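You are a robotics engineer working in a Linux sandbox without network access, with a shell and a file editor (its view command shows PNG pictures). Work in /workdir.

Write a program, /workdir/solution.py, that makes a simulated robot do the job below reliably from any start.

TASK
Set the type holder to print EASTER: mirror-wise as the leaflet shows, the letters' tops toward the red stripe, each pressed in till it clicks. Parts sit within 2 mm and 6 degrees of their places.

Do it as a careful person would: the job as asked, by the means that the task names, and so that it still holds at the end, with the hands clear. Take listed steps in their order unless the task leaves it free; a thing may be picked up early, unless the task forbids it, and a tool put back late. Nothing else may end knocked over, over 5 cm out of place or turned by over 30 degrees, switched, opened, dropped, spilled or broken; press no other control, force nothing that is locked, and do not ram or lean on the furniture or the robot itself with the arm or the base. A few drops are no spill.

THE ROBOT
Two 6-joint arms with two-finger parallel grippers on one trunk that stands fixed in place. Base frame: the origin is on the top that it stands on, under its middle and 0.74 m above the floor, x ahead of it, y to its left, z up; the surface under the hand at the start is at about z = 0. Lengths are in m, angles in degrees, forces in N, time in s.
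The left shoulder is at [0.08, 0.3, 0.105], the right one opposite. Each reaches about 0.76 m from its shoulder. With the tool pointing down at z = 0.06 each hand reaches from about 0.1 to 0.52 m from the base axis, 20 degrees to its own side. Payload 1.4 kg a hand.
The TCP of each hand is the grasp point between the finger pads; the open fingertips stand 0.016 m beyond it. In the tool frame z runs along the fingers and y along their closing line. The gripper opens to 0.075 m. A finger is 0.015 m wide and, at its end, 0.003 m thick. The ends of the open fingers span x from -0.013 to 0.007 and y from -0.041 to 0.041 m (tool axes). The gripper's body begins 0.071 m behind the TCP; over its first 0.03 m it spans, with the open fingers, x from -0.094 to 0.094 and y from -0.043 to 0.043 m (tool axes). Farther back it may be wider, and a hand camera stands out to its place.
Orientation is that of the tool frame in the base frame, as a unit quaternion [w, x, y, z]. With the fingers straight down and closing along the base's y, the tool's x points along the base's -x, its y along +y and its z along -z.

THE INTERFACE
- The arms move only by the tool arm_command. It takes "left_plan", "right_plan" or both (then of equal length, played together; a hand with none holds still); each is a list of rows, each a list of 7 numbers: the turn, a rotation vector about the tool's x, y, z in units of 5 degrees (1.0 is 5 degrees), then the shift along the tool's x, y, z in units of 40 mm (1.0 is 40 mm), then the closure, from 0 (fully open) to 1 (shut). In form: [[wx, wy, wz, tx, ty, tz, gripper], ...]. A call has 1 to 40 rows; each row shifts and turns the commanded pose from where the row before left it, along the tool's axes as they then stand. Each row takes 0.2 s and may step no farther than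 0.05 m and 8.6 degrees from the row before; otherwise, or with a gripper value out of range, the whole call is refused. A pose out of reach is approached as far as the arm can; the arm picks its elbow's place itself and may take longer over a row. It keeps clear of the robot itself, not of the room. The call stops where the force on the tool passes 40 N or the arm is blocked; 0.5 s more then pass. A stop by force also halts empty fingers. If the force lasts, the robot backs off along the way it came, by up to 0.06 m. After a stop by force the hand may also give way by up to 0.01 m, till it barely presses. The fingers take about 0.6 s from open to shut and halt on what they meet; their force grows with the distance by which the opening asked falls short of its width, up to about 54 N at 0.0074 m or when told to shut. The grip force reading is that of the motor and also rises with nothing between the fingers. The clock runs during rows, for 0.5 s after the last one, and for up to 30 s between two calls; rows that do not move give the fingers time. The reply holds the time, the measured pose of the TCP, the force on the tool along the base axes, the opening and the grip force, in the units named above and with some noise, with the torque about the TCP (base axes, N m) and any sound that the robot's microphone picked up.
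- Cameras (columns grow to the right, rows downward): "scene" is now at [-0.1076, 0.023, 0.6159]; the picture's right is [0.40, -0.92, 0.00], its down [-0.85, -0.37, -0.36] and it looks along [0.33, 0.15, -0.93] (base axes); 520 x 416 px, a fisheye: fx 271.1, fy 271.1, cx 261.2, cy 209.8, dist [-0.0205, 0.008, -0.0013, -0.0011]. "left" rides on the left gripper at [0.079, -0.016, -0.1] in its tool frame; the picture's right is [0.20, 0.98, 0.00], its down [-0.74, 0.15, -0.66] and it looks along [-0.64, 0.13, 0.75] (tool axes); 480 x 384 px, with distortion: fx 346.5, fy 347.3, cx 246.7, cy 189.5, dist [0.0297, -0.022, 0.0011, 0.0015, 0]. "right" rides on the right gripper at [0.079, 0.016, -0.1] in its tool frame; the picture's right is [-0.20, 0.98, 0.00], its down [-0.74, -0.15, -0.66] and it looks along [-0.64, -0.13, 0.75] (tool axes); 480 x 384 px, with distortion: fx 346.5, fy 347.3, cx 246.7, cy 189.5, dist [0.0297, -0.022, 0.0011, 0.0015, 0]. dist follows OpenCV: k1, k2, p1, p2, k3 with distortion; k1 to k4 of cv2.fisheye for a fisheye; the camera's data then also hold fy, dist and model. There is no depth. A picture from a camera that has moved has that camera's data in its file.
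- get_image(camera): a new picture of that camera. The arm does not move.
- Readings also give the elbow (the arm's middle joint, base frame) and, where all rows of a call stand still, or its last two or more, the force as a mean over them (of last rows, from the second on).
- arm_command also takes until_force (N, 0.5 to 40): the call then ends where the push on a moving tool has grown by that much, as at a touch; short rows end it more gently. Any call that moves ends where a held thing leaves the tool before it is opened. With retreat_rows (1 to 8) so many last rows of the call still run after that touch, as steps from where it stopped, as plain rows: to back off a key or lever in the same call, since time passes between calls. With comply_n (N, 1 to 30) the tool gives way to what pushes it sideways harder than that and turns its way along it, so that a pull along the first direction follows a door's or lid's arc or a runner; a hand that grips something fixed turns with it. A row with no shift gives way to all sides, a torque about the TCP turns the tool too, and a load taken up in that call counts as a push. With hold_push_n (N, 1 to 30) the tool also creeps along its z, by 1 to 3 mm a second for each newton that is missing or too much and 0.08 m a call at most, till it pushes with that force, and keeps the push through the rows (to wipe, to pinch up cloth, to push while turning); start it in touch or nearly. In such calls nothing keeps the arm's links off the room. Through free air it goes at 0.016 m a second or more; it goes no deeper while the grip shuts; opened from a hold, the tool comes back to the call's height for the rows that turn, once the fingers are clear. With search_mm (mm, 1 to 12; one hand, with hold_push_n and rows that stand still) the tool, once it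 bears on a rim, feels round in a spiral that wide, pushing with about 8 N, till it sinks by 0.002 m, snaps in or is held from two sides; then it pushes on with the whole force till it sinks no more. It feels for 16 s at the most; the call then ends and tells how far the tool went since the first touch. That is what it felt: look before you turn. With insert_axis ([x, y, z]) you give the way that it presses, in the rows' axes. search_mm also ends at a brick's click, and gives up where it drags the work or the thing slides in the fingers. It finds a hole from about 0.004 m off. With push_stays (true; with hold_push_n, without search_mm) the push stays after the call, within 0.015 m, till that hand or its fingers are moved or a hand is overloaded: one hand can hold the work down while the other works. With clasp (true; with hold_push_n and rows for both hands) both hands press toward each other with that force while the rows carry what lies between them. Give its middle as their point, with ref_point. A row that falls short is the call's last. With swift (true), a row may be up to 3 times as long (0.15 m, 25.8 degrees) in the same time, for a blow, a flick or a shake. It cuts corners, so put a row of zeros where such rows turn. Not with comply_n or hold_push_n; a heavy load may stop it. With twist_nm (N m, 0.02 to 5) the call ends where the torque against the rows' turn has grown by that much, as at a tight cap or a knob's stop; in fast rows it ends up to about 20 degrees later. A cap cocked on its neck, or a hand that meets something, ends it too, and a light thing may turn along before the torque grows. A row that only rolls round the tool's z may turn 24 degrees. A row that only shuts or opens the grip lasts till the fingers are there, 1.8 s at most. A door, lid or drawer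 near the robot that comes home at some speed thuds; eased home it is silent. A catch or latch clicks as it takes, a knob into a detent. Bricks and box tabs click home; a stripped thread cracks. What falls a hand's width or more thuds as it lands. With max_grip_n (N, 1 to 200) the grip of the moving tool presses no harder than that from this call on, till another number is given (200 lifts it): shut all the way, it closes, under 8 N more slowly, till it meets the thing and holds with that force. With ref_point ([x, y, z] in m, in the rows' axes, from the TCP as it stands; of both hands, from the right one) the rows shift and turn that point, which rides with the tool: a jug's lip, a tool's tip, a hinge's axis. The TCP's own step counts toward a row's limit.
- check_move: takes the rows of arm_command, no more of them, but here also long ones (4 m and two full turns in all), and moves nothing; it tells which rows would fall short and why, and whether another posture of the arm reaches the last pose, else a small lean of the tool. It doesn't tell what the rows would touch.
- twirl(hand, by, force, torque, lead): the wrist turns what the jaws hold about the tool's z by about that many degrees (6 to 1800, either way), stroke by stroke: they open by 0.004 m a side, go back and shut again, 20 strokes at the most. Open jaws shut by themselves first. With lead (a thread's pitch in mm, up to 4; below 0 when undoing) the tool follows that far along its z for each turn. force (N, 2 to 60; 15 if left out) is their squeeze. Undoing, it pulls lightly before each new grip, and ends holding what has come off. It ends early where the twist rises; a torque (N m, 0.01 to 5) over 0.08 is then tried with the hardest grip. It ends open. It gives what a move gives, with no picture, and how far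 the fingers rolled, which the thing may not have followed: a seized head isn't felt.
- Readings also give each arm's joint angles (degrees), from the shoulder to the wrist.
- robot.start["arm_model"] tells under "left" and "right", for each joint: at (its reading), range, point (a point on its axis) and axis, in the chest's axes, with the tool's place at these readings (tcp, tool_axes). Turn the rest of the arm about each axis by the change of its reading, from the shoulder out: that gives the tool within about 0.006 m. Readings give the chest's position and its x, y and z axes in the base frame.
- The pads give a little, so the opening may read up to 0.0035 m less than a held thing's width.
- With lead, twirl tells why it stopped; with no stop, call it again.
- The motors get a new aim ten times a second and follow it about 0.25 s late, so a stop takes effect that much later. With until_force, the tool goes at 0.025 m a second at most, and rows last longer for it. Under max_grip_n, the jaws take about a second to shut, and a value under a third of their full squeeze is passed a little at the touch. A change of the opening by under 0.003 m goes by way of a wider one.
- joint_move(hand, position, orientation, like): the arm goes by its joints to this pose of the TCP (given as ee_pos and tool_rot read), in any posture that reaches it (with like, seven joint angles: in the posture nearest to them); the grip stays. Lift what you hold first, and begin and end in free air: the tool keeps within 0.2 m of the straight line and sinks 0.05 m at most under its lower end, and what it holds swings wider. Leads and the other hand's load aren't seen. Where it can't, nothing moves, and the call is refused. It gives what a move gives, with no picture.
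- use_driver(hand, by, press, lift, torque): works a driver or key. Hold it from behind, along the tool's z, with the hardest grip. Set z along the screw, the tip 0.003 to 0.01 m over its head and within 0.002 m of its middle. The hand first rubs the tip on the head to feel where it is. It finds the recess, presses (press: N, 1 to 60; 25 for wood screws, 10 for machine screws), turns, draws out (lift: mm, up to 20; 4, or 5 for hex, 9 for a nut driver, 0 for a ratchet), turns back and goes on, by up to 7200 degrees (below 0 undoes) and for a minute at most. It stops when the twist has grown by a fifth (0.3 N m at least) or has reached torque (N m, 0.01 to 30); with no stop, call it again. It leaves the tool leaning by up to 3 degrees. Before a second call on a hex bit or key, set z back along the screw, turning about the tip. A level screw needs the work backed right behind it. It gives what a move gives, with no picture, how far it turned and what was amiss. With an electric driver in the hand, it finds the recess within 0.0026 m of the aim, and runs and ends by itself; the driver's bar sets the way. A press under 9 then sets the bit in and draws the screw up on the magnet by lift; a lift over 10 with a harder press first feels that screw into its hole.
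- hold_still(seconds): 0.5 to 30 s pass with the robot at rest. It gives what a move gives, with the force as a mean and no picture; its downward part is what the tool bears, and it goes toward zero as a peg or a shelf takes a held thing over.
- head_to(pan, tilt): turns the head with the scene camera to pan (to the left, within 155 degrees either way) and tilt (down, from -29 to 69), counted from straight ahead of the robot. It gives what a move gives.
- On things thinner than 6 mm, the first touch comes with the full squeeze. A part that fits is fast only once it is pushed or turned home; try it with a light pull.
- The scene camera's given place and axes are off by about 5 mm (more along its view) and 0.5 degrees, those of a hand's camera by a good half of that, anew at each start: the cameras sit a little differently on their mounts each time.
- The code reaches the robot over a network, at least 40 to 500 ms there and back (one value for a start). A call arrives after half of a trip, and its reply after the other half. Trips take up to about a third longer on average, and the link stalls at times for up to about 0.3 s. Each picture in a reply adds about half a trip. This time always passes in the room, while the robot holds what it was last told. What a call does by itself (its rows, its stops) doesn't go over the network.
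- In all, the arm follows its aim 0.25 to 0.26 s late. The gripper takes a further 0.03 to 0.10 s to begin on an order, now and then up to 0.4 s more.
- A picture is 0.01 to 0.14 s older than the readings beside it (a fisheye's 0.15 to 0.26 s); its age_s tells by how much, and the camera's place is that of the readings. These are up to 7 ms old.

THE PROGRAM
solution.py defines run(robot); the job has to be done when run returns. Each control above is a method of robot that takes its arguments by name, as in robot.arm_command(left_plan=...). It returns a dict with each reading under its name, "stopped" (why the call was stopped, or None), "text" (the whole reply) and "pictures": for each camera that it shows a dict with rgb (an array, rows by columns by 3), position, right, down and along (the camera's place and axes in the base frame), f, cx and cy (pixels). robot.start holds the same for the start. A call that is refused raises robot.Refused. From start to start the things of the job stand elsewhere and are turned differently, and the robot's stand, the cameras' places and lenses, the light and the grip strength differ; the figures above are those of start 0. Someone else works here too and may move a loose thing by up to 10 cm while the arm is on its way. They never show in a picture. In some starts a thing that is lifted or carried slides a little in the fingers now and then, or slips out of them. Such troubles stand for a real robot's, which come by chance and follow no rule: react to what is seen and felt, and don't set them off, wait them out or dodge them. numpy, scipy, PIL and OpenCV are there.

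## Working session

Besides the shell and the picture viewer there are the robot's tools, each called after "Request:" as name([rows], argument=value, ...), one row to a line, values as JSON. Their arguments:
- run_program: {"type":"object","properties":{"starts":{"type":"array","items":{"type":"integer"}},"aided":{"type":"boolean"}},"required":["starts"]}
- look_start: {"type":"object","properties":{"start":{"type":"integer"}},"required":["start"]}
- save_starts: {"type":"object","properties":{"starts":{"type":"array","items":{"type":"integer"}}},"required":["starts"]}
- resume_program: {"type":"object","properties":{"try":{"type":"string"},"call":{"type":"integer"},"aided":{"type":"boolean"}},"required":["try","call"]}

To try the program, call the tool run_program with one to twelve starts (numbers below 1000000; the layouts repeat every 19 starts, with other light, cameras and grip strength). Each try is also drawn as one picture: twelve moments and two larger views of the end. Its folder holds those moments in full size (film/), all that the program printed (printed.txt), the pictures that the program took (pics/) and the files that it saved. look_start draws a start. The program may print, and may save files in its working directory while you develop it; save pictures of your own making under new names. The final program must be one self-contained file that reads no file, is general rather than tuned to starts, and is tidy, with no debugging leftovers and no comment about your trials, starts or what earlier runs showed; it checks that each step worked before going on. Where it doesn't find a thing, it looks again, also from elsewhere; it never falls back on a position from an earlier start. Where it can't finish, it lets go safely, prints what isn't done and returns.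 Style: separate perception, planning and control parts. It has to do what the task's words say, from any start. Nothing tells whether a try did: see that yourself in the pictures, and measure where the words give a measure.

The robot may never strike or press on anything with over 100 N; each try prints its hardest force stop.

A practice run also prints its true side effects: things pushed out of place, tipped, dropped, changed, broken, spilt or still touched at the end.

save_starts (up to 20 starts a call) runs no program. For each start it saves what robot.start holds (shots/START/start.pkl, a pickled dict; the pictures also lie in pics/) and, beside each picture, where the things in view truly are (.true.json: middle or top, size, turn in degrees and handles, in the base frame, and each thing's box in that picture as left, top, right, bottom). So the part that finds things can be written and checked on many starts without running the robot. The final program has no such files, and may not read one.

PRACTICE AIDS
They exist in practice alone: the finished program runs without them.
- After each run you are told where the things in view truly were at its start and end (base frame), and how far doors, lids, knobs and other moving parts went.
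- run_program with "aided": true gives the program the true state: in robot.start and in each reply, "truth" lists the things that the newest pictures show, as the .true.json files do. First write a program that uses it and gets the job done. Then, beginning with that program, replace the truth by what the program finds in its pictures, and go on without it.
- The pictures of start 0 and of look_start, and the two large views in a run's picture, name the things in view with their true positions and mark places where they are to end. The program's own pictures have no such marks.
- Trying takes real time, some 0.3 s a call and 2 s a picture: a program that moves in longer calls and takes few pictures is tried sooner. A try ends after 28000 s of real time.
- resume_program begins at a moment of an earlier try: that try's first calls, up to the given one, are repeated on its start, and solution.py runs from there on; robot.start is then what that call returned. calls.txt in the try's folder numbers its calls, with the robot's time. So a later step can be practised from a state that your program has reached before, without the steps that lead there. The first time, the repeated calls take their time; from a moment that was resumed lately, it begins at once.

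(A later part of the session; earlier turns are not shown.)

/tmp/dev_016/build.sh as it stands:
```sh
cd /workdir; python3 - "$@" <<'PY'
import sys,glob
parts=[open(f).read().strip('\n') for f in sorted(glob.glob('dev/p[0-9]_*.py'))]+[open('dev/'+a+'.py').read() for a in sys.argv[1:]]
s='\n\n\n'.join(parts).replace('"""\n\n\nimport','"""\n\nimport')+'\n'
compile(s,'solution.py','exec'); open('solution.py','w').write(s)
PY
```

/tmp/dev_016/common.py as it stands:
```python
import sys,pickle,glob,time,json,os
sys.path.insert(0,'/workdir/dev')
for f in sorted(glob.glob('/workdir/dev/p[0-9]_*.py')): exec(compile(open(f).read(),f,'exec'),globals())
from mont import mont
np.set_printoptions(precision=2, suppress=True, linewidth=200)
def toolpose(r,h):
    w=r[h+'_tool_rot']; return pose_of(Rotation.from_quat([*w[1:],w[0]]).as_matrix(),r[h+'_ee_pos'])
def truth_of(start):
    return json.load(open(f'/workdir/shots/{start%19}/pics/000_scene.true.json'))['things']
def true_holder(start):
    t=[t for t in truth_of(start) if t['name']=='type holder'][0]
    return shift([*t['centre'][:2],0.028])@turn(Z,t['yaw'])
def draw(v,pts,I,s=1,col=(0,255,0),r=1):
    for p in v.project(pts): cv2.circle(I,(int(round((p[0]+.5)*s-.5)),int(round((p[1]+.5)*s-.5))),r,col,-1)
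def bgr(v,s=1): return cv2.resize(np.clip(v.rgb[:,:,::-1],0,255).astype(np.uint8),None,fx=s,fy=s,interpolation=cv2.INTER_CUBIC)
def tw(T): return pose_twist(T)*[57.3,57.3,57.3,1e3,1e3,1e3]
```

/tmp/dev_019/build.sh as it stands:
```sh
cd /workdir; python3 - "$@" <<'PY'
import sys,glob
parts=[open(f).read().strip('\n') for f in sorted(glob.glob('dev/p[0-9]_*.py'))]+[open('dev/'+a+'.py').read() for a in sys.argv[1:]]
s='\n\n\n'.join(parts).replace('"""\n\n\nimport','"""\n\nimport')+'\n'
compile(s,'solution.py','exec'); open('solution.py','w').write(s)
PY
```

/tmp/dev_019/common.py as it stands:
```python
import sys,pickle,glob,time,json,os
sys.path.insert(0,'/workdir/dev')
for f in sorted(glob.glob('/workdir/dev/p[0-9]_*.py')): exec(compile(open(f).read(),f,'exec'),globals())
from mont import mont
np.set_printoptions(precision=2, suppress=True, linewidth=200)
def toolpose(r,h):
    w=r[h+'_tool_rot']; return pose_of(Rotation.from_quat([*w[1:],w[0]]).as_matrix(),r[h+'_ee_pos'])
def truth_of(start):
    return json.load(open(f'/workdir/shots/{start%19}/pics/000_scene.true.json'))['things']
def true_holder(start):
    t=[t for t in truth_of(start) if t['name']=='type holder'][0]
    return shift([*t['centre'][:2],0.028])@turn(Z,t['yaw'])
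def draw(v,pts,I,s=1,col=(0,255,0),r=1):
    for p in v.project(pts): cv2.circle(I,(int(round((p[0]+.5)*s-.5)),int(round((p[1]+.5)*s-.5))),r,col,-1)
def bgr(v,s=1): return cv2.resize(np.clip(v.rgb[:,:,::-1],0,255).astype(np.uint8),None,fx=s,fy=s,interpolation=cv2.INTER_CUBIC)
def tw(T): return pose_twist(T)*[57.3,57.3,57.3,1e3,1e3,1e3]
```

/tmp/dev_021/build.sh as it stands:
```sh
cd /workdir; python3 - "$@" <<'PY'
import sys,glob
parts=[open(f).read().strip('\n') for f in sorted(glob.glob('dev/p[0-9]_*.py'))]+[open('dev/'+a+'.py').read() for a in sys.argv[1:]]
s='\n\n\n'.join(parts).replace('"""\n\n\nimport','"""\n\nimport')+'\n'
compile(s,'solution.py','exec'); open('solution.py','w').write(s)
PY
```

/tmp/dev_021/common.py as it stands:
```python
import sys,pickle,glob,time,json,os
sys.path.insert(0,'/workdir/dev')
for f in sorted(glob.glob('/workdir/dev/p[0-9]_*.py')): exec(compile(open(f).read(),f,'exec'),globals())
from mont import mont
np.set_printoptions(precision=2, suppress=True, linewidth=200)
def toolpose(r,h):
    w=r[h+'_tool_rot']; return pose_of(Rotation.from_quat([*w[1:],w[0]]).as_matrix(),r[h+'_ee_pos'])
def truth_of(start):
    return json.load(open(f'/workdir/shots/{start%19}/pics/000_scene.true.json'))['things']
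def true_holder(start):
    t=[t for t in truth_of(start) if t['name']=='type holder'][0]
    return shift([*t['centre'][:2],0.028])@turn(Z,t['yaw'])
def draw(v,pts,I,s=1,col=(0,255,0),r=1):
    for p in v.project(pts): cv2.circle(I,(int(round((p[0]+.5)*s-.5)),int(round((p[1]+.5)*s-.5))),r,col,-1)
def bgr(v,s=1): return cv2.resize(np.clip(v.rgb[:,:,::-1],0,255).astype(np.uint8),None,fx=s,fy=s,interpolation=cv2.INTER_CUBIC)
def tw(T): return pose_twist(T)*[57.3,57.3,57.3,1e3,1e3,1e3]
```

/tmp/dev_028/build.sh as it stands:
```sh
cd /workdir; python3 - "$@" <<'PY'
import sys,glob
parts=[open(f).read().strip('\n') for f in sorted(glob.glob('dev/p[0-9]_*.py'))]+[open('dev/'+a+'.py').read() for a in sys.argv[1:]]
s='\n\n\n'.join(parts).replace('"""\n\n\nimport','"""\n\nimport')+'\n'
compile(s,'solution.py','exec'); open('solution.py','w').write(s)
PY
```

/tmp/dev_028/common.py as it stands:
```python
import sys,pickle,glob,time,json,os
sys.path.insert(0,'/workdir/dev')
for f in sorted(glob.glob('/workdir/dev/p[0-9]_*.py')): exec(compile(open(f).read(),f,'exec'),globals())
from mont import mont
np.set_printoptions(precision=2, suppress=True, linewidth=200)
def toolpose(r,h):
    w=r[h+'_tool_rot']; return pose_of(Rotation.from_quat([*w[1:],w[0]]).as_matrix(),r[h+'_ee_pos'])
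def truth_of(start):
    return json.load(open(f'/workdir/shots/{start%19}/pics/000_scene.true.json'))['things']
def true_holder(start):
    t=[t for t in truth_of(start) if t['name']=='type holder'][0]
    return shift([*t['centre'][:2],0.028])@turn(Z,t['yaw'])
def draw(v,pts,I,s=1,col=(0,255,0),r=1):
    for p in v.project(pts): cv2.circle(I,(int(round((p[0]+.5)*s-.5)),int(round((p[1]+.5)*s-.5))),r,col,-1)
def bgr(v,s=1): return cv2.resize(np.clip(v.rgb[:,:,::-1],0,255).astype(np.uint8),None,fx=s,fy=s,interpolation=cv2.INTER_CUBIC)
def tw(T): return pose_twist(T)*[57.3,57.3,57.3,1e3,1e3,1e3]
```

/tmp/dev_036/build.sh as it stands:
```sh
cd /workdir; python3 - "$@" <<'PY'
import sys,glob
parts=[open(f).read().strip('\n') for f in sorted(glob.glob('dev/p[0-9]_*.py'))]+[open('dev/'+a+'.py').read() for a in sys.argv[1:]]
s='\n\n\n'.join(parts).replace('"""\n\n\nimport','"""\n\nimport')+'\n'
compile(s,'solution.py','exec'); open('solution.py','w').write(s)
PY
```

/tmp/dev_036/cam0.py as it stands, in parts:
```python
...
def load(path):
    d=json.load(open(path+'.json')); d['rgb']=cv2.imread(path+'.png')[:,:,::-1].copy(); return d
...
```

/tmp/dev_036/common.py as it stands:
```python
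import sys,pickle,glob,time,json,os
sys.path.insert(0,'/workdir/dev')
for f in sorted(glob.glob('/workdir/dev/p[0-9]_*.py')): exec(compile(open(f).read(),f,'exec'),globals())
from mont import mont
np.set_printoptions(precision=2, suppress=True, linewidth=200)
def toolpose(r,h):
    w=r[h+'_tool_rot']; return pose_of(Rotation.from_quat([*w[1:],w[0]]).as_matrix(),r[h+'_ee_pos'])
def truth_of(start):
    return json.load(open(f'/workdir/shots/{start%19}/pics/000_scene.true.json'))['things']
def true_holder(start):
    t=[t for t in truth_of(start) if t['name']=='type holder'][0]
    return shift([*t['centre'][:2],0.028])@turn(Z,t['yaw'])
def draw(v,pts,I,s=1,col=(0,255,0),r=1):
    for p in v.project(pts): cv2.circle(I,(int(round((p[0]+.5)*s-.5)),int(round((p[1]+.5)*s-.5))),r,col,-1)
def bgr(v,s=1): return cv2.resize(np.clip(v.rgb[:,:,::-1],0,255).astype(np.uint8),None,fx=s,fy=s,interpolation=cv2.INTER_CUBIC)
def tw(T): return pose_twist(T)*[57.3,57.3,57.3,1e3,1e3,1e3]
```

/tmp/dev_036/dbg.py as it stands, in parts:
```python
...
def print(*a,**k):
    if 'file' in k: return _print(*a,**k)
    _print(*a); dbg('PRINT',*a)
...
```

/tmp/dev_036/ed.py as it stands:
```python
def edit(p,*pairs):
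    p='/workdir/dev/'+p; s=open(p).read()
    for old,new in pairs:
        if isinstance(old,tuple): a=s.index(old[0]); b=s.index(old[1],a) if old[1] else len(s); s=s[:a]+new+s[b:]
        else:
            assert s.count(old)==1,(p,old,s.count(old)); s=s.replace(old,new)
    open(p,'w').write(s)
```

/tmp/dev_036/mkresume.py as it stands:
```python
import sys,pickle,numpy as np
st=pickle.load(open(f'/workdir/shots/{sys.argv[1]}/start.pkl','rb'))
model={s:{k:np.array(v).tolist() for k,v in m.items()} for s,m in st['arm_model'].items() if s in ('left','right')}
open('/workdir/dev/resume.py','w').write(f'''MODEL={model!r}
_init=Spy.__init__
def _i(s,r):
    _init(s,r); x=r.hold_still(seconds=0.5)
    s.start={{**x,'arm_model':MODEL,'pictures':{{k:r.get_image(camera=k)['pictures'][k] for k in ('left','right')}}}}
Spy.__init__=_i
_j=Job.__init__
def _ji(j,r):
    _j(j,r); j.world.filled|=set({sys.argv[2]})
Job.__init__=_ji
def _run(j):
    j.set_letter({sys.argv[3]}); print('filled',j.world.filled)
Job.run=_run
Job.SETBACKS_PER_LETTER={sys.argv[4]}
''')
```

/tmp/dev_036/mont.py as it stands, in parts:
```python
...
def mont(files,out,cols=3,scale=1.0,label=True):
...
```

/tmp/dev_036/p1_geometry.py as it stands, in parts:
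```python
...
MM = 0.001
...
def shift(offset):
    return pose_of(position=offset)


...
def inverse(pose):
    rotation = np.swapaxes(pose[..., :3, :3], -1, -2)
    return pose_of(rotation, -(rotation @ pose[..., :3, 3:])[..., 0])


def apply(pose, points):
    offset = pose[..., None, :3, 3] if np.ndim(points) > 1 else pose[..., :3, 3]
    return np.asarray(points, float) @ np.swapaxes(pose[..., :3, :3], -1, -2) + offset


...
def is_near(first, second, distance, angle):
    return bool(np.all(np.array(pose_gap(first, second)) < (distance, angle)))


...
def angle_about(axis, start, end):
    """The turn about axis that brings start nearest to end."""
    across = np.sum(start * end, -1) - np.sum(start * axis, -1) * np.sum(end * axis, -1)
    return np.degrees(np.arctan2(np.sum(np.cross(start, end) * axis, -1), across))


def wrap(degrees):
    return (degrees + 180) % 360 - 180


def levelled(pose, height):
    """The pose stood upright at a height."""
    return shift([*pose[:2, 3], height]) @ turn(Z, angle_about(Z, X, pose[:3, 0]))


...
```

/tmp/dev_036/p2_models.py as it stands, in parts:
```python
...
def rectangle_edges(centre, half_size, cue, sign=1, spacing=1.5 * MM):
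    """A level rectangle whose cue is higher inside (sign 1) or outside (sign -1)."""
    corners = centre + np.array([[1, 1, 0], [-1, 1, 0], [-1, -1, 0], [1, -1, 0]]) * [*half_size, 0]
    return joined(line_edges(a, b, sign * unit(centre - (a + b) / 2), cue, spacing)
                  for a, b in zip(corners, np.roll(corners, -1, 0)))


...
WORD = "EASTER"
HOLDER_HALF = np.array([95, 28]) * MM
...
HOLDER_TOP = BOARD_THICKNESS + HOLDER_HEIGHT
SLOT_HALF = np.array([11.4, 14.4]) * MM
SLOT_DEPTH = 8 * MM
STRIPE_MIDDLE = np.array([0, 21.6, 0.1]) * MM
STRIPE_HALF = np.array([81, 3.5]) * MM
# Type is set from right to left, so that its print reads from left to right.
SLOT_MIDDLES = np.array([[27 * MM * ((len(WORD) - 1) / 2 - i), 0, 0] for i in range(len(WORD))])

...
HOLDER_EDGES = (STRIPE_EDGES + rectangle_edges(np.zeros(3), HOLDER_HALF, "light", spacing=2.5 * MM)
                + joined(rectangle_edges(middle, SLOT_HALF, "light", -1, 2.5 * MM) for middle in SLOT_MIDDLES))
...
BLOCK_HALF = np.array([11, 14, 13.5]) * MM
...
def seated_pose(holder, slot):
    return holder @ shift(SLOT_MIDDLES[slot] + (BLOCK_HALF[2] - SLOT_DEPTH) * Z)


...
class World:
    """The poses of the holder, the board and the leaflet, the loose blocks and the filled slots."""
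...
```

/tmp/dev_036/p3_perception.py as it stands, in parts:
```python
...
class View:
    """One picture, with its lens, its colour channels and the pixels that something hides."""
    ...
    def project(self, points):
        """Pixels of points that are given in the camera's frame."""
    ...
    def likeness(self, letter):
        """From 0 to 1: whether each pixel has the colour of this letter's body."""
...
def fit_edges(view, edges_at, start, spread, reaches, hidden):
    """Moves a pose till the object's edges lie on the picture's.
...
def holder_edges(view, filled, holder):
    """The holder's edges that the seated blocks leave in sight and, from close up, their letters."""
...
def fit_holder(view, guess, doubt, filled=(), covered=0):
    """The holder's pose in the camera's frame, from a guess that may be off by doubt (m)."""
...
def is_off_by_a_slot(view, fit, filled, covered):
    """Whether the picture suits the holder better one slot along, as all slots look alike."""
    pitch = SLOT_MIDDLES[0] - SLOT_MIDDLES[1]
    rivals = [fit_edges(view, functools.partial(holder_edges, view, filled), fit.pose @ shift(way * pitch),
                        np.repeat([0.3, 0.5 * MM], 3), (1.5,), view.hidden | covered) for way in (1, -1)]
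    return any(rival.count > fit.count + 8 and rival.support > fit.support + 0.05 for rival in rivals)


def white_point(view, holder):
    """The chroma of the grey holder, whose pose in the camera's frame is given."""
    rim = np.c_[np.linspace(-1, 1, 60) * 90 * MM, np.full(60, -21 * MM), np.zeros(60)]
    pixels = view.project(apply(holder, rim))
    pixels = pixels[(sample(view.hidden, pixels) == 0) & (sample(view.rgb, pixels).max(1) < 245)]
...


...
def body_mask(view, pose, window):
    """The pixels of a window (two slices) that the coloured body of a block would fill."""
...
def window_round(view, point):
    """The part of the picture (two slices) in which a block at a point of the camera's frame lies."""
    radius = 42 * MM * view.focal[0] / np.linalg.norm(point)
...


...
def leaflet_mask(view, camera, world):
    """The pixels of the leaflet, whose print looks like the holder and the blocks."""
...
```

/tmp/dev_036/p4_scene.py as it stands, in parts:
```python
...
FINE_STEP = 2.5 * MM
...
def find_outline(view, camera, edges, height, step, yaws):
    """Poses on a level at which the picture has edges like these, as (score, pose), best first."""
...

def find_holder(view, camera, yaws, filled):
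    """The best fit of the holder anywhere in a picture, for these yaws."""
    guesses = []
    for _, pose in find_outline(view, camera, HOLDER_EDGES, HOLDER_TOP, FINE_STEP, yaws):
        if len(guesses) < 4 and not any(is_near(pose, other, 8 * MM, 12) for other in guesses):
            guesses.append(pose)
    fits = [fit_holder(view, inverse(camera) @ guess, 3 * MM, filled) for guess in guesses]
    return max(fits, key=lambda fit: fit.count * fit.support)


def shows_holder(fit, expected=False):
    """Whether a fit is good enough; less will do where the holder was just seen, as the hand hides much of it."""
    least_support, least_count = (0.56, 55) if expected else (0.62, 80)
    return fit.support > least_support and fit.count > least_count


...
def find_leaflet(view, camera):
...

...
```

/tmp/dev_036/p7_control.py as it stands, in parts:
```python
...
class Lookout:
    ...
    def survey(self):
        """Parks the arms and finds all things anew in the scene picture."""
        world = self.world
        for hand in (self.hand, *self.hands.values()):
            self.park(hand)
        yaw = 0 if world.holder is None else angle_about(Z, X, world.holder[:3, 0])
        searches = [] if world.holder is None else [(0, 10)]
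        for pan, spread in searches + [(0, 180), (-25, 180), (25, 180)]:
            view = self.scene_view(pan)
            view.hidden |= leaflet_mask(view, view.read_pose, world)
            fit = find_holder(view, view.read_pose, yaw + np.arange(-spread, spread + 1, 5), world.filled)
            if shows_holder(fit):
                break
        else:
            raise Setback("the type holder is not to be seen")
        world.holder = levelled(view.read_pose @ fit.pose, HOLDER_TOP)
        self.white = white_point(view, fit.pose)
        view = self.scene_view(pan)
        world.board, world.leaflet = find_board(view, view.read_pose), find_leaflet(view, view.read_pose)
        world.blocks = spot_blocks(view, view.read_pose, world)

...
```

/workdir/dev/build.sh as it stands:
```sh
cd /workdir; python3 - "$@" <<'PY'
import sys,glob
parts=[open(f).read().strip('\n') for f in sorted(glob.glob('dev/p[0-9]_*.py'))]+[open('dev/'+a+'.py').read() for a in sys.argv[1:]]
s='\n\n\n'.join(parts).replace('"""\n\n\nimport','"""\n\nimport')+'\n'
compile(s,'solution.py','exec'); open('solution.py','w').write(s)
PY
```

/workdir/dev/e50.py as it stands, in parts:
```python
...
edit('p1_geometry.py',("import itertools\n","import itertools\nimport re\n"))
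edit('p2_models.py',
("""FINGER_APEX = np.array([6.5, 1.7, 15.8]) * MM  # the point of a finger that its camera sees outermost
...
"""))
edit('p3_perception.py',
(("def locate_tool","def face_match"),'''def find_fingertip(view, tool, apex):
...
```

```bash
cd /workdir/dev; cat > t43.py <<'EOF'
from common import *
def pic(f):
    j=json.load(open(f[:-4]+'.json')); j['rgb']=cv2.imread(f)[:,:,::-1].copy(); return j
if __name__=='__main__':
    R='/workdir/runs/037_start322/pics/'
    print(json.load(open(R+'230_scene.json')))
    ims=[]; s=4
    for n,filled in ((154,3),(192,4),(230,5),(231,5),(239,5),(247,5)):
        v=View(pic(R+'%d_scene.png'%n)); cam=v.read_pose; w=World(); w.leaflet=find_leaflet(v,cam); v.hidden|=leaflet_mask(v,cam,w); filled=set(range(filled))
        for yaws in (np.arange(-100,-79,5),np.arange(-180,181,5)):
            o=find_outline(v,cam,HOLDER_EDGES,HOLDER_TOP,FINE_STEP,yaws)
            f=find_holder(v,cam,yaws,filled); P=cam@f.pose
            print(n,len(yaws),'%.2f %d'%(f.support,f.count),shows_holder(f),tw(P)[2:], '|',*['%.2f(%d,%d,%d)'%(sc,*p[:2,3]*1e3,angle_about(Z,X,p[:3,0])) for sc,p in o[:5]])
            if n in (192,230,239):
                I=bgr(v,s); draw(v,apply(f.pose,holder_edges(v,filled,f.pose).points),I,s); c=(v.project(apply(inverse(cam),np.array([.31,-.17,.02])))*s).astype(int)
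                ims.append(I[c[1]-130:c[1]+130,c[0]-250:c[0]+250])
    mont(ims,'/workdir/view/m.png',2)
EOF
python3 t43.py
```

```text
{'position': [-0.0916, -0.0001, 0.6255], 'right': [-0.0016, -1.0, 0.0], 'down': [-0.866, 0.0014, -0.5001], 'along': [0.5001, -0.0008, -0.866], 'f': 271.1, 'cx': 261.2, 'cy': 209.8, 'fy': 271.1, 'dist': [-0.0205, 0.008, -0.0013, -0.0011], 'model': 'fisheye', 'age_s': 0.19}
154 5 0.72 251 True [ -90.35  323.56 -177.47   27.18] | 0.40(325,-177,-90) 0.34(322,-177,-95) 0.27(325,-177,-85) 0.22(317,-177,-100) 0.17(332,-177,-80)
154 73 0.72 251 True [ -90.35  323.56 -177.47   27.18] | 0.40(325,-177,-90) 0.34(322,-177,-95) 0.31(320,-177,90) 0.28(322,-177,85) 0.28(340,549,50)
192 5 0.75 204 True [ -90.49  322.93 -176.9    27.01] | 0.33(325,-177,-90) 0.31(322,-177,-95) 0.21(322,-177,-85) 0.21(315,-175,-100) 0.15(105,-455,-80)
192 73 0.75 204 True [ -90.49  322.93 -176.9    27.01] | 0.33(325,-177,-90) 0.32(320,-177,90) 0.31(322,-177,-95) 0.27(340,549,50) 0.27(322,-177,85)
230 5 0.77 150 True [ -90.36  322.23 -176.36   28.02] | 0.28(322,-177,-90) 0.24(-4,-270,-95) 0.20(315,-175,-100) 0.19(322,-177,-85) 0.15(105,-455,-80)
230 73 0.79 206 True [  89.86  321.44 -176.18   28.42] | 0.28(322,-177,-90) 0.28(320,-177,90) 0.28(340,549,50) 0.26(302,569,-125) 0.26(305,569,-130)
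231 5 0.77 149 True [ -90.35  322.29 -176.41   28.04] | 0.29(322,-177,-90) 0.24(-4,-270,-95) 0.20(315,-175,-100) 0.19(322,-177,-85) 0.15(105,-455,-80)
231 73 0.77 202 True [  89.81  321.4  -176.37   28.42] | 0.29(322,-177,-90) 0.28(320,-177,90) 0.27(340,549,50) 0.26(305,569,-130) 0.26(302,569,-125)
239 5 0.78 150 True [ -90.36  322.33 -176.38   28.14] | 0.29(322,-177,-90) 0.24(-2,-242,-95) 0.20(315,-175,-100) 0.20(322,-177,-85) 0.15(107,-460,-80)
239 73 0.74 194 True [  89.85  321.47 -176.3    28.47] | 0.29(322,-177,-90) 0.28(320,-177,90) 0.28(340,547,50) 0.26(305,569,-130) 0.26(302,569,-125)
247 5 0.79 153 True [ -90.42  322.15 -176.42   28.04] | 0.29(322,-177,-90) 0.24(-4,-270,-95) 0.20(322,-177,-85) 0.20(315,-175,-100) 0.16(110,-462,-80)
247 73 0.77 200 True [  89.72  321.4  -176.33   28.32] | 0.29(322,-177,-90) 0.28(320,-177,90) 0.28(340,549,50) 0.26(305,569,-130) 0.26(302,569,-125)
```

View /workdir/view/m.png

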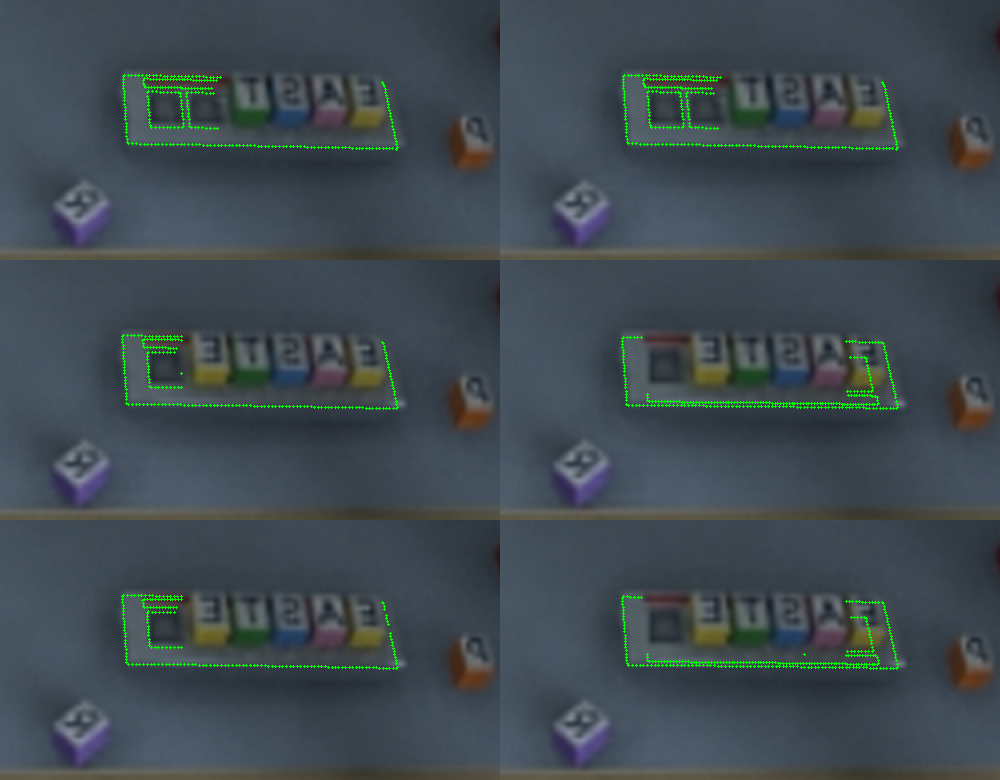

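```bash
cd /workdir/dev; cat > t44.py <<'EOF'
from t43 import *
R='/workdir/runs/037_start322/pics/'
v=View(pic(R+'230_scene.png')); cam=v.read_pose; w=World(); w.leaflet=find_leaflet(v,cam); v.hidden|=leaflet_mask(v,cam,w); filled=set(range(5))
for y0 in np.arange(-93,-86.9,0.5):
    yaws=y0+np.arange(-10,11,5); o=find_outline(v,cam,HOLDER_EDGES,HOLDER_TOP,FINE_STEP,yaws); f=find_holder(v,cam,yaws,filled)
    print(y0,'%.2f %d'%(f.support,f.count),shows_holder(f),*['%.2f(%d,%d,%d)'%(sc,*p[:2,3]*1e3,angle_about(Z,X,p[:3,0])) for sc,p in o[:5]])
EOF
python3 t44.py; ls -d ../runs/*/ | wc -l; ls ../runs/0[23]*/pics/*_scene.png | wc -l; nproc; sed -n '/def survey/,/def ranked_viewpoints/p' p7_control.py | head -5
```

```text
-93.0 0.80 151 True 0.28(322,-177,-93) 0.26(322,-177,-88) 0.21(322,-137,-98) 0.19(312,-175,-103) 0.16(107,-452,-83)
-92.5 0.79 152 True 0.28(322,-177,-92) 0.26(322,-177,-87) 0.21(322,-137,-97) 0.19(312,-175,-102) 0.16(107,-452,-82)
-92.0 0.78 152 True 0.29(322,-177,-92) 0.24(322,-177,-87) 0.21(322,-137,-97) 0.19(312,-175,-102) 0.16(107,-455,-82)
-91.5 0.78 152 True 0.29(325,-177,-91) 0.22(322,-177,-86) 0.22(0,-192,-96) 0.20(312,-175,-101) 0.16(107,-455,-81)
-91.0 0.73 135 True 0.29(-4,-297,-91) 0.22(0,-205,-96) 0.21(322,-177,-86) 0.20(312,-175,-101) 0.15(107,-455,-81)
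-90.5 0.77 148 True 0.29(322,-177,-90) 0.23(0,-192,-95) 0.20(322,-177,-85) 0.20(315,-175,-100) 0.16(105,-455,-80)
-90.0 0.77 150 True 0.28(322,-177,-90) 0.24(-4,-270,-95) 0.20(315,-175,-100) 0.19(322,-177,-85) 0.15(105,-455,-80)
-89.5 0.77 149 True 0.28(322,-177,-89) 0.25(-4,-270,-94) 0.20(315,-175,-99) 0.17(322,-177,-84) 0.15(105,-455,-79)
-89.0 0.75 145 True 0.28(325,-177,-89) 0.26(-4,-272,-94) 0.20(315,-175,-99) 0.16(325,-177,-84) 0.15(105,-455,-79)
-88.5 0.79 150 True 0.26(322,-177,-93) 0.26(-4,-297,-88) 0.20(322,-135,-98) 0.16(110,-455,-83) 0.14(105,-455,-78)
-88.0 0.80 151 True 0.28(322,-177,-93) 0.26(322,-177,-88) 0.21(322,-137,-98) 0.16(107,-452,-83) 0.14(105,-455,-78)
-87.5 0.79 152 True 0.28(322,-177,-92) 0.26(322,-177,-87) 0.21(322,-137,-97) 0.16(107,-452,-82) 0.14(102,-452,-77)
-87.0 0.78 152 True 0.29(322,-177,-92) 0.24(322,-177,-87) 0.21(322,-137,-97) 0.16(107,-455,-82) 0.14(102,-452,-77)
150
1504
2
    def survey(self):
        """Parks the arms and finds all things anew in the scene picture."""
        world = self.world
        for hand in (self.hand, *self.hands.values()):
            self.park(hand)
```

```bash
cd /workdir/dev; cat > t45.py <<'EOF'
from t43 import *
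import re as _re
def slot_share(view,holder,slot):
    pose=seated_pose(holder,slot); win=window_round(view,pose[:3,3])
    m=body_mask(view,pose,win)>0
    return view.likeness(WORD[slot])[win][m].mean()
if __name__=='__main__':
    out=[]
    for d in sorted(glob.glob('/workdir/runs/0[23][0-9]_start*')):
        if d.split('/')[-1][:3] not in ('021','028','029','030','036','037'): continue
        start=int(d.split('start')[-1]); H=true_holder(start); seen=set()
        fs=sorted(glob.glob(d+'/pics/*_scene.png'),key=lambda f:int(os.path.basename(f).split('_')[0]))[1:]
        v=View(pic(fs[0])); cam=v.read_pose; w=World()
        f=find_holder(v,cam,np.arange(-100,-79,5),()); H0=cam@f.pose
        if not is_near(H0,H,.03,5): print('bad first',d); continue
        white=white_point(v,f.pose); leaflet=find_leaflet(View(pic(fs[0]),white),cam)
        for fn in fs[::2]:
            v=View(pic(fn),white); G=inverse(v.read_pose)@H0
            sh=np.array([slot_share(v,G,k) for k in range(6)]); filled=frozenset(np.nonzero(sh>0.1)[0].tolist())
            if filled in seen: continue
            seen.add(filled); out.append(dict(f=fn,white=white,leaflet=leaflet,H=H0,filled=set(filled),sh=sh))
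    pickle.dump(out,open('holders.pkl','wb')); print(len(out))
    S=np.array([o['sh'] for o in out]); 
    for k in range(6): print(k,np.histogram(S[:,k],[0,.01,.03,.06,.1,.15,.2,.3,.4,1])[0])
    print([ (o['f'][14:],sorted(o['filled']),o['sh']) for o in out if o['filled']!=set(range(len(o['filled'])))][:12])
EOF
time python3 t45.py
```

```text
371
0 [ 62   0   0   0  11  46 184  64   4]
1 [ 98  25   1   0   0   0  42  99 106]
2 [186   0   0   0   3  27  92  58   5]
3 [250   0   0   0   1  16  49  51   4]
4 [309   0   0   0   1   4  24  25   8]
5 [370   0   0   0   0   0   1   0   0]
[('030_start95011/pics/980_scene.png', [0, 1, 2, 4], array([0.21, 0.48, 0.33, 0.  , 0.28, 0.  ], dtype=float32)), ('030_start95011/pics/1034_scene.png', [0, 1, 2, 4, 5], array([0.21, 0.48, 0.36, 0.  , 0.22, 0.25], dtype=float32))]
real	0m55.115s
user	0m52.213s
sys	0m1.993s
```

```bash
cd /workdir/dev; cp p4_scene.py /tmp/p4_old.py; cat > /tmp/e2.py <<'EOF'
from ed import edit
edit('p4_scene.py',(('def find_holder(','def shows_holder('),'''def holder_pattern(filled):
    """The holder's edges as a top view has them from any side, with the colours of the seated blocks."""
    pattern = HOLDER_EDGES
    for slot in filled:
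        offsets = np.abs(pattern.points - SLOT_MIDDLES[slot])
        pattern = pattern[(offsets[:, 0] > SLOT_PITCH / 2) | (offsets[:, 1] > HOLDER_HALF[1] - MM)]
        pattern += rectangle_edges(SLOT_MIDDLES[slot], BLOCK_HALF[:2], WORD[slot], spacing=FINE_STEP)
    return pattern


def shows_colour(view, letter, pose):
    """Whether a block at this pose in the camera's frame has the colour of this letter."""
    window = window_round(view, pose[:3, 3])
    body = body_mask(view, pose, window)
    return np.sum(view.likeness(letter)[window] * body) > 0.07 * body.sum()


def find_holder(view, camera, yaws, filled):
    """The best fit of the holder anywhere in a picture, for these yaws.

    Seated blocks hide the stripe; then it is their colours that tell which way round the holder is.
    """
    def merit(fit):
        colours = sum(shows_colour(view, WORD[slot], seated_pose(fit.pose, slot)) for slot in filled)
        return fit.count * fit.support * (3 + colours)

    guesses = []
    for _, pose in find_outline(view, camera, holder_pattern(filled), HOLDER_TOP, FINE_STEP, yaws):
        if len(guesses) < 4 and not any(is_near(pose, other, 8 * MM, 12) for other in guesses):
            guesses.append(pose)
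    return max((fit_holder(view, inverse(camera) @ guess, 3 * MM, filled) for guess in guesses), key=merit)


'''))
edit('p2_models.py',('''SLOT_DEPTH = 8 * MM
''','''SLOT_DEPTH = 8 * MM
SLOT_PITCH = 27 * MM
'''),('[[27 * MM * ((len(WORD)','[[SLOT_PITCH * ((len(WORD)'))
edit('p3_perception.py',('''    pitch = SLOT_MIDDLES[0] - SLOT_MIDDLES[1]
''',''),('''    rivals = [fit_edges(view, functools.partial(holder_edges, view, filled), fit.pose @ shift(way * pitch),''','''    rivals = [fit_edges(view, functools.partial(holder_edges, view, filled), fit.pose @ shift(way * SLOT_PITCH * X),'''))
EOF
PYTHONPATH=. python3 /tmp/e2.py; cat > t46.py <<'EOF'
from t43 import *
import common
def old_find(view,camera,yaws,filled):
    guesses=[]
    for _,pose in find_outline(view,camera,HOLDER_EDGES,HOLDER_TOP,FINE_STEP,yaws):
        if len(guesses)<4 and not any(is_near(pose,other,8*MM,12) for other in guesses): guesses.append(pose)
    return max([fit_holder(view,inverse(camera)@g,3*MM,filled) for g in guesses],key=lambda f:f.count*f.support)
D=[o for o in pickle.load(open('/workdir/dev/holders.pkl','rb')) if len(o['filled'])>=int(sys.argv[1]) and len(o['filled'])<=int(sys.argv[2])][::int(sys.argv[3])]
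rng=np.random.default_rng(0); res={}
for o in D:
    v=View(pic(o['f']),o['white']); cam=v.read_pose; v.hidden|=leaflet_mask(v,cam,World(leaflet=o['leaflet'])); y0=-90+rng.uniform(-2.5,2.5); n=len(o['filled'])
    for name,fn,pat in (('old',old_find,HOLDER_EDGES),('new',find_holder,holder_pattern(o['filled']))):
        t=time.time(); cache={}
        fo=find_outline(v,cam,pat,HOLDER_TOP,FINE_STEP,y0+np.arange(-180,180,5)); t=time.time()-t
        true=max([s for s,p in fo if is_near(p,o['H'],.01,8)],default=0); other=max(s for s,p in fo if not is_near(p,o['H'],.015,20))
        keep=common.find_outline; oks=[]
        for sub in ([x for x in fo if abs(wrap(angle_about(Z,X,x[1][:3,0])-y0))<11],fo):
            common.find_outline=find_outline=lambda *a: sub
            f=fn(v,cam,None,o['filled']); oks.append(bool(shows_holder(f) and is_near(levelled(cam@f.pose,HOLDER_TOP),levelled(o['H'],HOLDER_TOP),.006,4)))
        common.find_outline=find_outline=keep
        res.setdefault((n,name),[]).append((true-other,*oks,t))
        if name=='new' and not all(oks): print('BAD',o['f'],oks,'%.2f %d'%(f.support,f.count),tw(cam@f.pose))
for k in sorted(res):
    a=np.array(res[k],float); print(k,len(a),'margin min %.2f med %.2f'%(a[:,0].min(),np.median(a[:,0])),'narrow ok %d wide ok %d'%(a[:,1].sum(),a[:,2].sum()),'t %.1f'%a[:,3].mean())
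EOF
(OMP_NUM_THREADS=1 timeout 560 python3 t46.py 5 6 1 > /tmp/a.txt 2>&1 &  OMP_NUM_THREADS=1 timeout 560 python3 t46.py 1 4 5 > /tmp/b.txt 2>&1; wait); cat /tmp/a.txt /tmp/b.txt
```

```text
BAD /workdir/runs/021_start144/pics/213_scene.png [False, False] 0.59 115 [   0.41    0.17  -94.    210.5  -168.43   27.78]
(5, 'new') 61 margin min 0.16 med 0.29 narrow ok 60 wide ok 60 t 4.8
(5, 'old') 61 margin min -0.03 med 0.03 narrow ok 61 wide ok 56 t 2.0
(1, 'new') 13 margin min 0.18 med 0.21 narrow ok 13 wide ok 13 t 2.6
(1, 'old') 13 margin min 0.11 med 0.15 narrow ok 13 wide ok 13 t 1.7
(2, 'new') 13 margin min 0.20 med 0.26 narrow ok 13 wide ok 13 t 3.4
(2, 'old') 13 margin min 0.06 med 0.12 narrow ok 13 wide ok 13 t 1.7
(3, 'new') 12 margin min 0.25 med 0.28 narrow ok 12 wide ok 12 t 4.4
(3, 'old') 12 margin min 0.07 med 0.10 narrow ok 12 wide ok 12 t 1.7
(4, 'new') 12 margin min 0.25 med 0.29 narrow ok 12 wide ok 12 t 5.4
(4, 'old') 12 margin min 0.01 med 0.06 narrow ok 12 wide ok 12 t 1.8
```

```bash
cd /workdir/dev; cat > t47.py <<'EOF'
from t43 import *
D=pickle.load(open('/workdir/dev/holders.pkl','rb'))
o=[o for o in D if '021_start144/pics/213' in o['f']][0]
v=View(pic(o['f']),o['white']); cam=v.read_pose; v.hidden|=leaflet_mask(v,cam,World(leaflet=o['leaflet'])); print(tw(o['H'])); ims=[]; s=4
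for y0 in (-92.5,-91.5,-90.5,-89.5,-88.5):
    fo=find_outline(v,cam,holder_pattern(o['filled']),HOLDER_TOP,FINE_STEP,y0+np.arange(-10,11,5))
    f=find_holder(v,cam,y0+np.arange(-10,11,5),o['filled'])
    print(y0,'%.2f %d'%(f.support,f.count),tw(cam@f.pose)[2:],*['%.2f(%d,%d,%d)'%(sc,*p[:2,3]*1e3,angle_about(Z,X,p[:3,0])) for sc,p in fo[:3]])
    I=bgr(v,s); draw(v,apply(f.pose,holder_edges(v,o['filled'],f.pose).points),I,s); c=(v.project(f.pose[:3,3])*s).astype(int); ims.append(I[c[1]-130:c[1]+130,c[0]-250:c[0]+250])
mont(ims,'/workdir/view/m.png',3)
E=[]
for o in [o for o in D if len(o['filled'])>=4][::3]:
    v=View(pic(o['f']),o['white']); cam=v.read_pose; v.hidden|=leaflet_mask(v,cam,World(leaflet=o['leaflet']))
    p=find_outline(v,cam,holder_pattern(o['filled']),HOLDER_TOP,FINE_STEP,np.arange(-96,-83,1))[0][1]
    f=fit_holder(v,inverse(cam)@o['H'],3*MM,o['filled']); E.append(tw(inverse(levelled(cam@f.pose,HOLDER_TOP))@p)[2:5])
E=np.array(E); print(E.mean(0),E.std(0),np.abs(E).max(0))
EOF
python3 t47.py
```

```text
[   1.11    0.33  -90.5   214.62 -169.42   26.83]
-92.5 0.72 142 [ -91.43  214.38 -168.6    27.32] 0.49(212,-167,-92) 0.46(212,-167,-87) 0.39(207,-167,-97)
-91.5 0.72 142 [ -91.21  214.4  -168.66   27.24] 0.50(212,-170,-91) 0.43(210,-167,-86) 0.42(210,-167,-96)
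-90.5 0.72 140 [ -91.02  214.28 -168.64   27.54] 0.48(212,-170,-90) 0.45(210,-167,-95) 0.40(210,-167,-85)
-89.5 0.72 139 [ -90.81  214.18 -168.66   27.77] 0.48(212,-170,-89) 0.46(210,-167,-94) 0.39(210,-167,-84)
-88.5 0.58 112 [ -93.73  210.79 -168.46   27.82] 0.48(210,-167,-93) 0.46(212,-170,-88) 0.37(205,-167,-98)
[-0.64 -0.02 -0.07] [0.64 1.08 1.66] [1.9  2.84 4.07]
```

View /workdir/view/m.png

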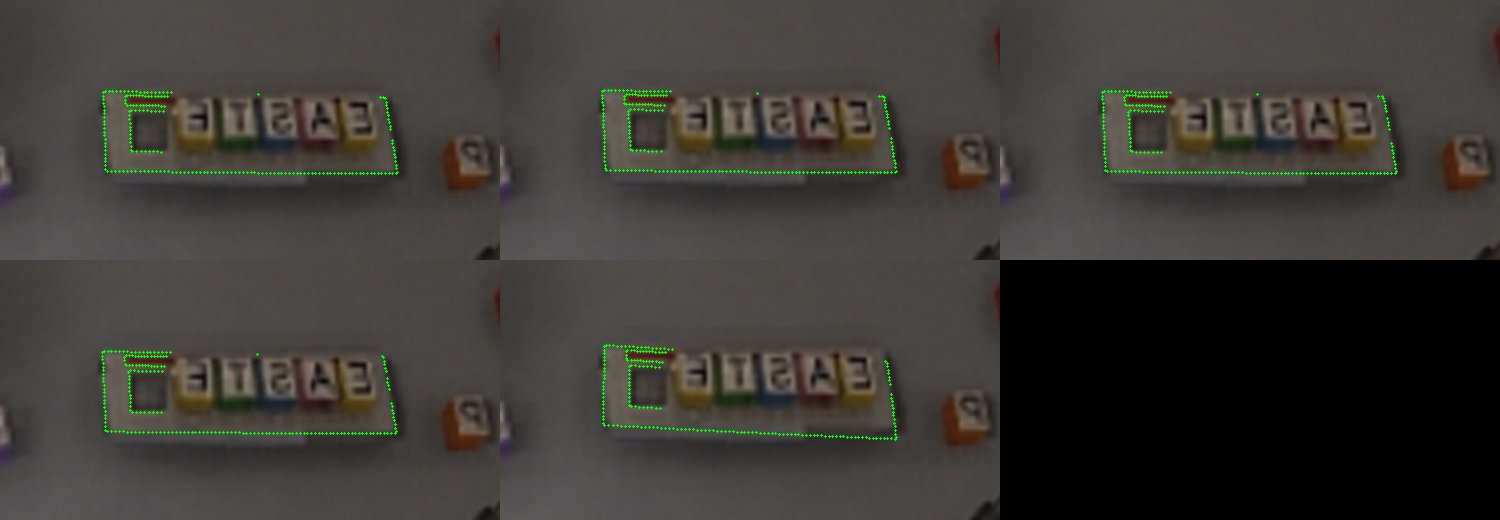

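```bash
cd /workdir/dev; cat > /tmp/e3.py <<'EOF'
from ed import edit
edit('p4_scene.py',('''        if len(guesses) < 4 and not any(is_near(pose, other, 8 * MM, 12) for other in guesses):''','''        if len(guesses) < 7 and sum(is_near(pose, other, 8 * MM, 12) for other in guesses) < 2:'''))
edit('p7_control.py',('''        """Parks the arms and finds all things anew in the scene picture."""''','''        """Parks the arms and finds all things anew in the scene picture.

        The holder is first sought turned as it was, unless setbacks have put that in doubt.
        """'''),('''        searches = [] if world.holder is None else [(0, 10)]''','''        searches = [] if world.holder is None or self.chooser.setbacks > 2 else [(0, 10)]'''))
EOF
PYTHONPATH=. python3 /tmp/e3.py; sed -i "s/for name,fn,pat in (('old',old_find,HOLDER_EDGES),('new',find_holder,holder_pattern(o\['filled'\]))):/for name,fn,pat in (('new',find_holder,holder_pattern(o['filled'])),):/" t46.py
(OMP_NUM_THREADS=1 timeout 570 python3 t46.py 5 6 1 > /tmp/a.txt 2>&1 &  OMP_NUM_THREADS=1 timeout 570 python3 t46.py 0 4 3 > /tmp/b.txt 2>&1; wait); cat /tmp/a.txt /tmp/b.txt; cd ..;  python3 dev/mkresume.py 18 "[0,1,2,3,4]" 5 9; ls shots | tr '\n' ' '
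```

```text
(5, 'new') 61 margin min 0.16 med 0.29 narrow ok 61 wide ok 61 t 5.0
(0, 'new') 21 margin min 0.13 med 0.18 narrow ok 21 wide ok 21 t 1.6
(1, 'new') 21 margin min 0.13 med 0.22 narrow ok 21 wide ok 21 t 2.5
(2, 'new') 20 margin min 0.23 med 0.27 narrow ok 20 wide ok 20 t 3.3
(3, 'new') 21 margin min 0.23 med 0.29 narrow ok 21 wide ok 21 t 4.2
(4, 'new') 21 margin min 0.19 med 0.28 narrow ok 21 wide ok 21 t 5.0
0 1 10 11 12 13 14 15 16 17 18 2 3 4 5 6 7 8 9 95011 
```

Request:
save_starts(starts=[322])

```text
shots/322: start.pkl, pics/000_scene.true.json, pics/000_right.true.json, pics/000_left.true.json
```

```bash
cd /workdir; python3 dev/mkresume.py 322 "[0,1,2,3,4]" 5 9; sed -i "s/j.set_letter(5); print('filled',j.world.filled)/j.set_letter(5); print('filled',j.world.filled,'unseen',j.proofread())/" dev/resume.py; sh dev/build.sh dbg resume
```

```text
(no output)
```

Request:
resume_program(try="037_start322", call=195)

```text
start 322: the program ran to its end; ended at 476 s after 58 calls; force stops 0; side effects: none; picture: runs/039_start322/film.png
truly, at the start (base frame, m): letter e block middle [0.204, 0.159, 0.014], turned 7.0 degrees; letter a block middle [0.377, -0.064, 0.02], turned 77.0 degrees; letter s block middle [0.241, -0.155, 0.02], turned -96.0 degrees; letter t block middle [0.377, -0.274, 0.02], turned -126.0 degrees; letter e block middle [0.24, -0.254, 0.02], turned 126.0 degrees; letter r block middle [0.239, -0.043, 0.02], turned -136.0 degrees; letter y block middle [0.39, -0.385, 0.02], turned -90.0 degrees; letter p block middle [0.295, -0.32, 0.02], turned -90.0 degrees; project board middle [0.34, -0.17, 0.003], turned -90.0 degrees; type holder middle [0.315, -0.17, 0.017], turned -90.0 degrees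; letter stamp leaflet middle [0.597, -0.047, 0.133], turned -90.0 degrees
truly, at the end (base frame, m): letter e block middle [0.316, -0.129, 0.034], turned -90.0 degrees; letter a block middle [0.315, -0.21, 0.034], turned -90.0 degrees; letter s block middle [0.316, -0.183, 0.034], turned -91.0 degrees; letter t block middle [0.316, -0.156, 0.034], turned -90.0 degrees; letter e block middle [0.315, -0.237, 0.034], turned -91.0 degrees; letter r block middle [0.316, -0.102, 0.034], turned -90.0 degrees; type holder middle [0.316, -0.169, 0.017], turned -90.0 degrees; letter p block middle [0.295, -0.32, 0.02], turned -90.0 degrees; project board middle [0.34, -0.17, 0.003], turned -90.0 degrees; egg-shaped soap middle [0.27, 0.49, 0.009], turned -170.0 degrees; letter y block middle [0.39, -0.385, 0.02], turned -90.0 degrees; letter stamp leaflet middle [0.597, -0.047, 0.133], turned -90.0 degrees
filled {0, 1, 2, 3, 4, 5} unseen set()
```

```bash
cd /workdir; sh dev/build.sh; awk 'length>120' solution.py; cp solution.py /tmp/solution_040.py; rm -rf /tmp/dev_040; cp -r dev /tmp/dev_040; grep -n -B14 -A5 "T slipped" runs/035_start302/dbg.txt | cut -c1-210; grep -l "slipped" runs/*/printed.txt | while read f; do s=${f#*start}; s=${s%%/*}; echo "$f layout $((s%19)): $(grep slipped $f | sed 's/.*: the //; s/ slipped.*//' | tr '\n' ' ')"; done
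```

```text
529-   #372 holder 0.88 309 True
530-  survey [ -88.9  221.3 -118.8] True True Y(293,-327) T(297,-122) P(198,-265) R(127,5) ?(105,67)
531-  FIND T 
532-    #375 710s r 22  (291,-135,89 y60 p-16) F [0.8, 1.3, -0.9] gap 74.8 
533-   travel right (290,-135,85 y60 p-15) True [ 0.1 -0.7  0.4 -1.5 -0.5 -3.2]
534-   #376 seen T+2.40[   0.9   -0.1  -76.   303.  -120.6   18.8]
535-  PICK T 3
536-   SKEW (15, -15)
537-    #378 715s r 11  (303,-122,67 y89 p-8) F [-0.6, -0.5, 0.7] gap 46.6 
538-   travel right (303,-123,67 y89 p-8) True [-0.1 -0.  -0.2 -0.7  0.2 -0.1]
539-   #379 follow T ('1.50', np.True_) [ 0.5  0.6  0.   0.2 -0.5  0.8]
540-    #380 717s r 5 {'until_force': 12} (303,-122,36 y89 p-8) F [0.2, 0.4, 0.9] gap 46.6 
541-   #381 follow T ('1.31', np.True_) [ 0.7  0.6 -0.1  0.6 -0.7  0.7]
542-    #382 719s r 2  (303,-123,35 y89 p-7) F [-0.2, 0.6, 0.4] gap 27.3 
543:PRINT Setback with the T: the T slipped out of the fingers
544-    #385 722s r 26  (301,-125,64 y89 p-7) F [0.7, -0.1, 0.0] gap 0.0 stopped in row 1 (right hand): the held thing left the tool; the commanded pose is now the measured one
545-PRINT Setback with the T: stopped in row 1 (right hand): the held thing left the tool; the commanded pose is now the measured one
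546-    #387 728s r 26  (177,-438,119 y-50 p0) F [1.3, -0.3, 0.1] gap 75.0 
547-   travel right (176,-438,120 y-50 p0) True [-0.2 -0.1  0.  -0.7  1.   0.7]
548-   #388 holder 0.87 307 True
runs/012_start1/printed.txt layout 1: E 
runs/016_start40/printed.txt layout 2: T 
runs/016_start46/printed.txt layout 8: S 
runs/016_start53/printed.txt layout 15: E 
runs/018_start124/printed.txt layout 10: T T 
runs/021_start117/printed.txt layout 3: S 
runs/028_start205/printed.txt layout 15: A R 
runs/030_start95011/printed.txt layout 11: T 
runs/035_start302/printed.txt layout 17: T 
runs/037_start321/printed.txt layout 17: T 
```

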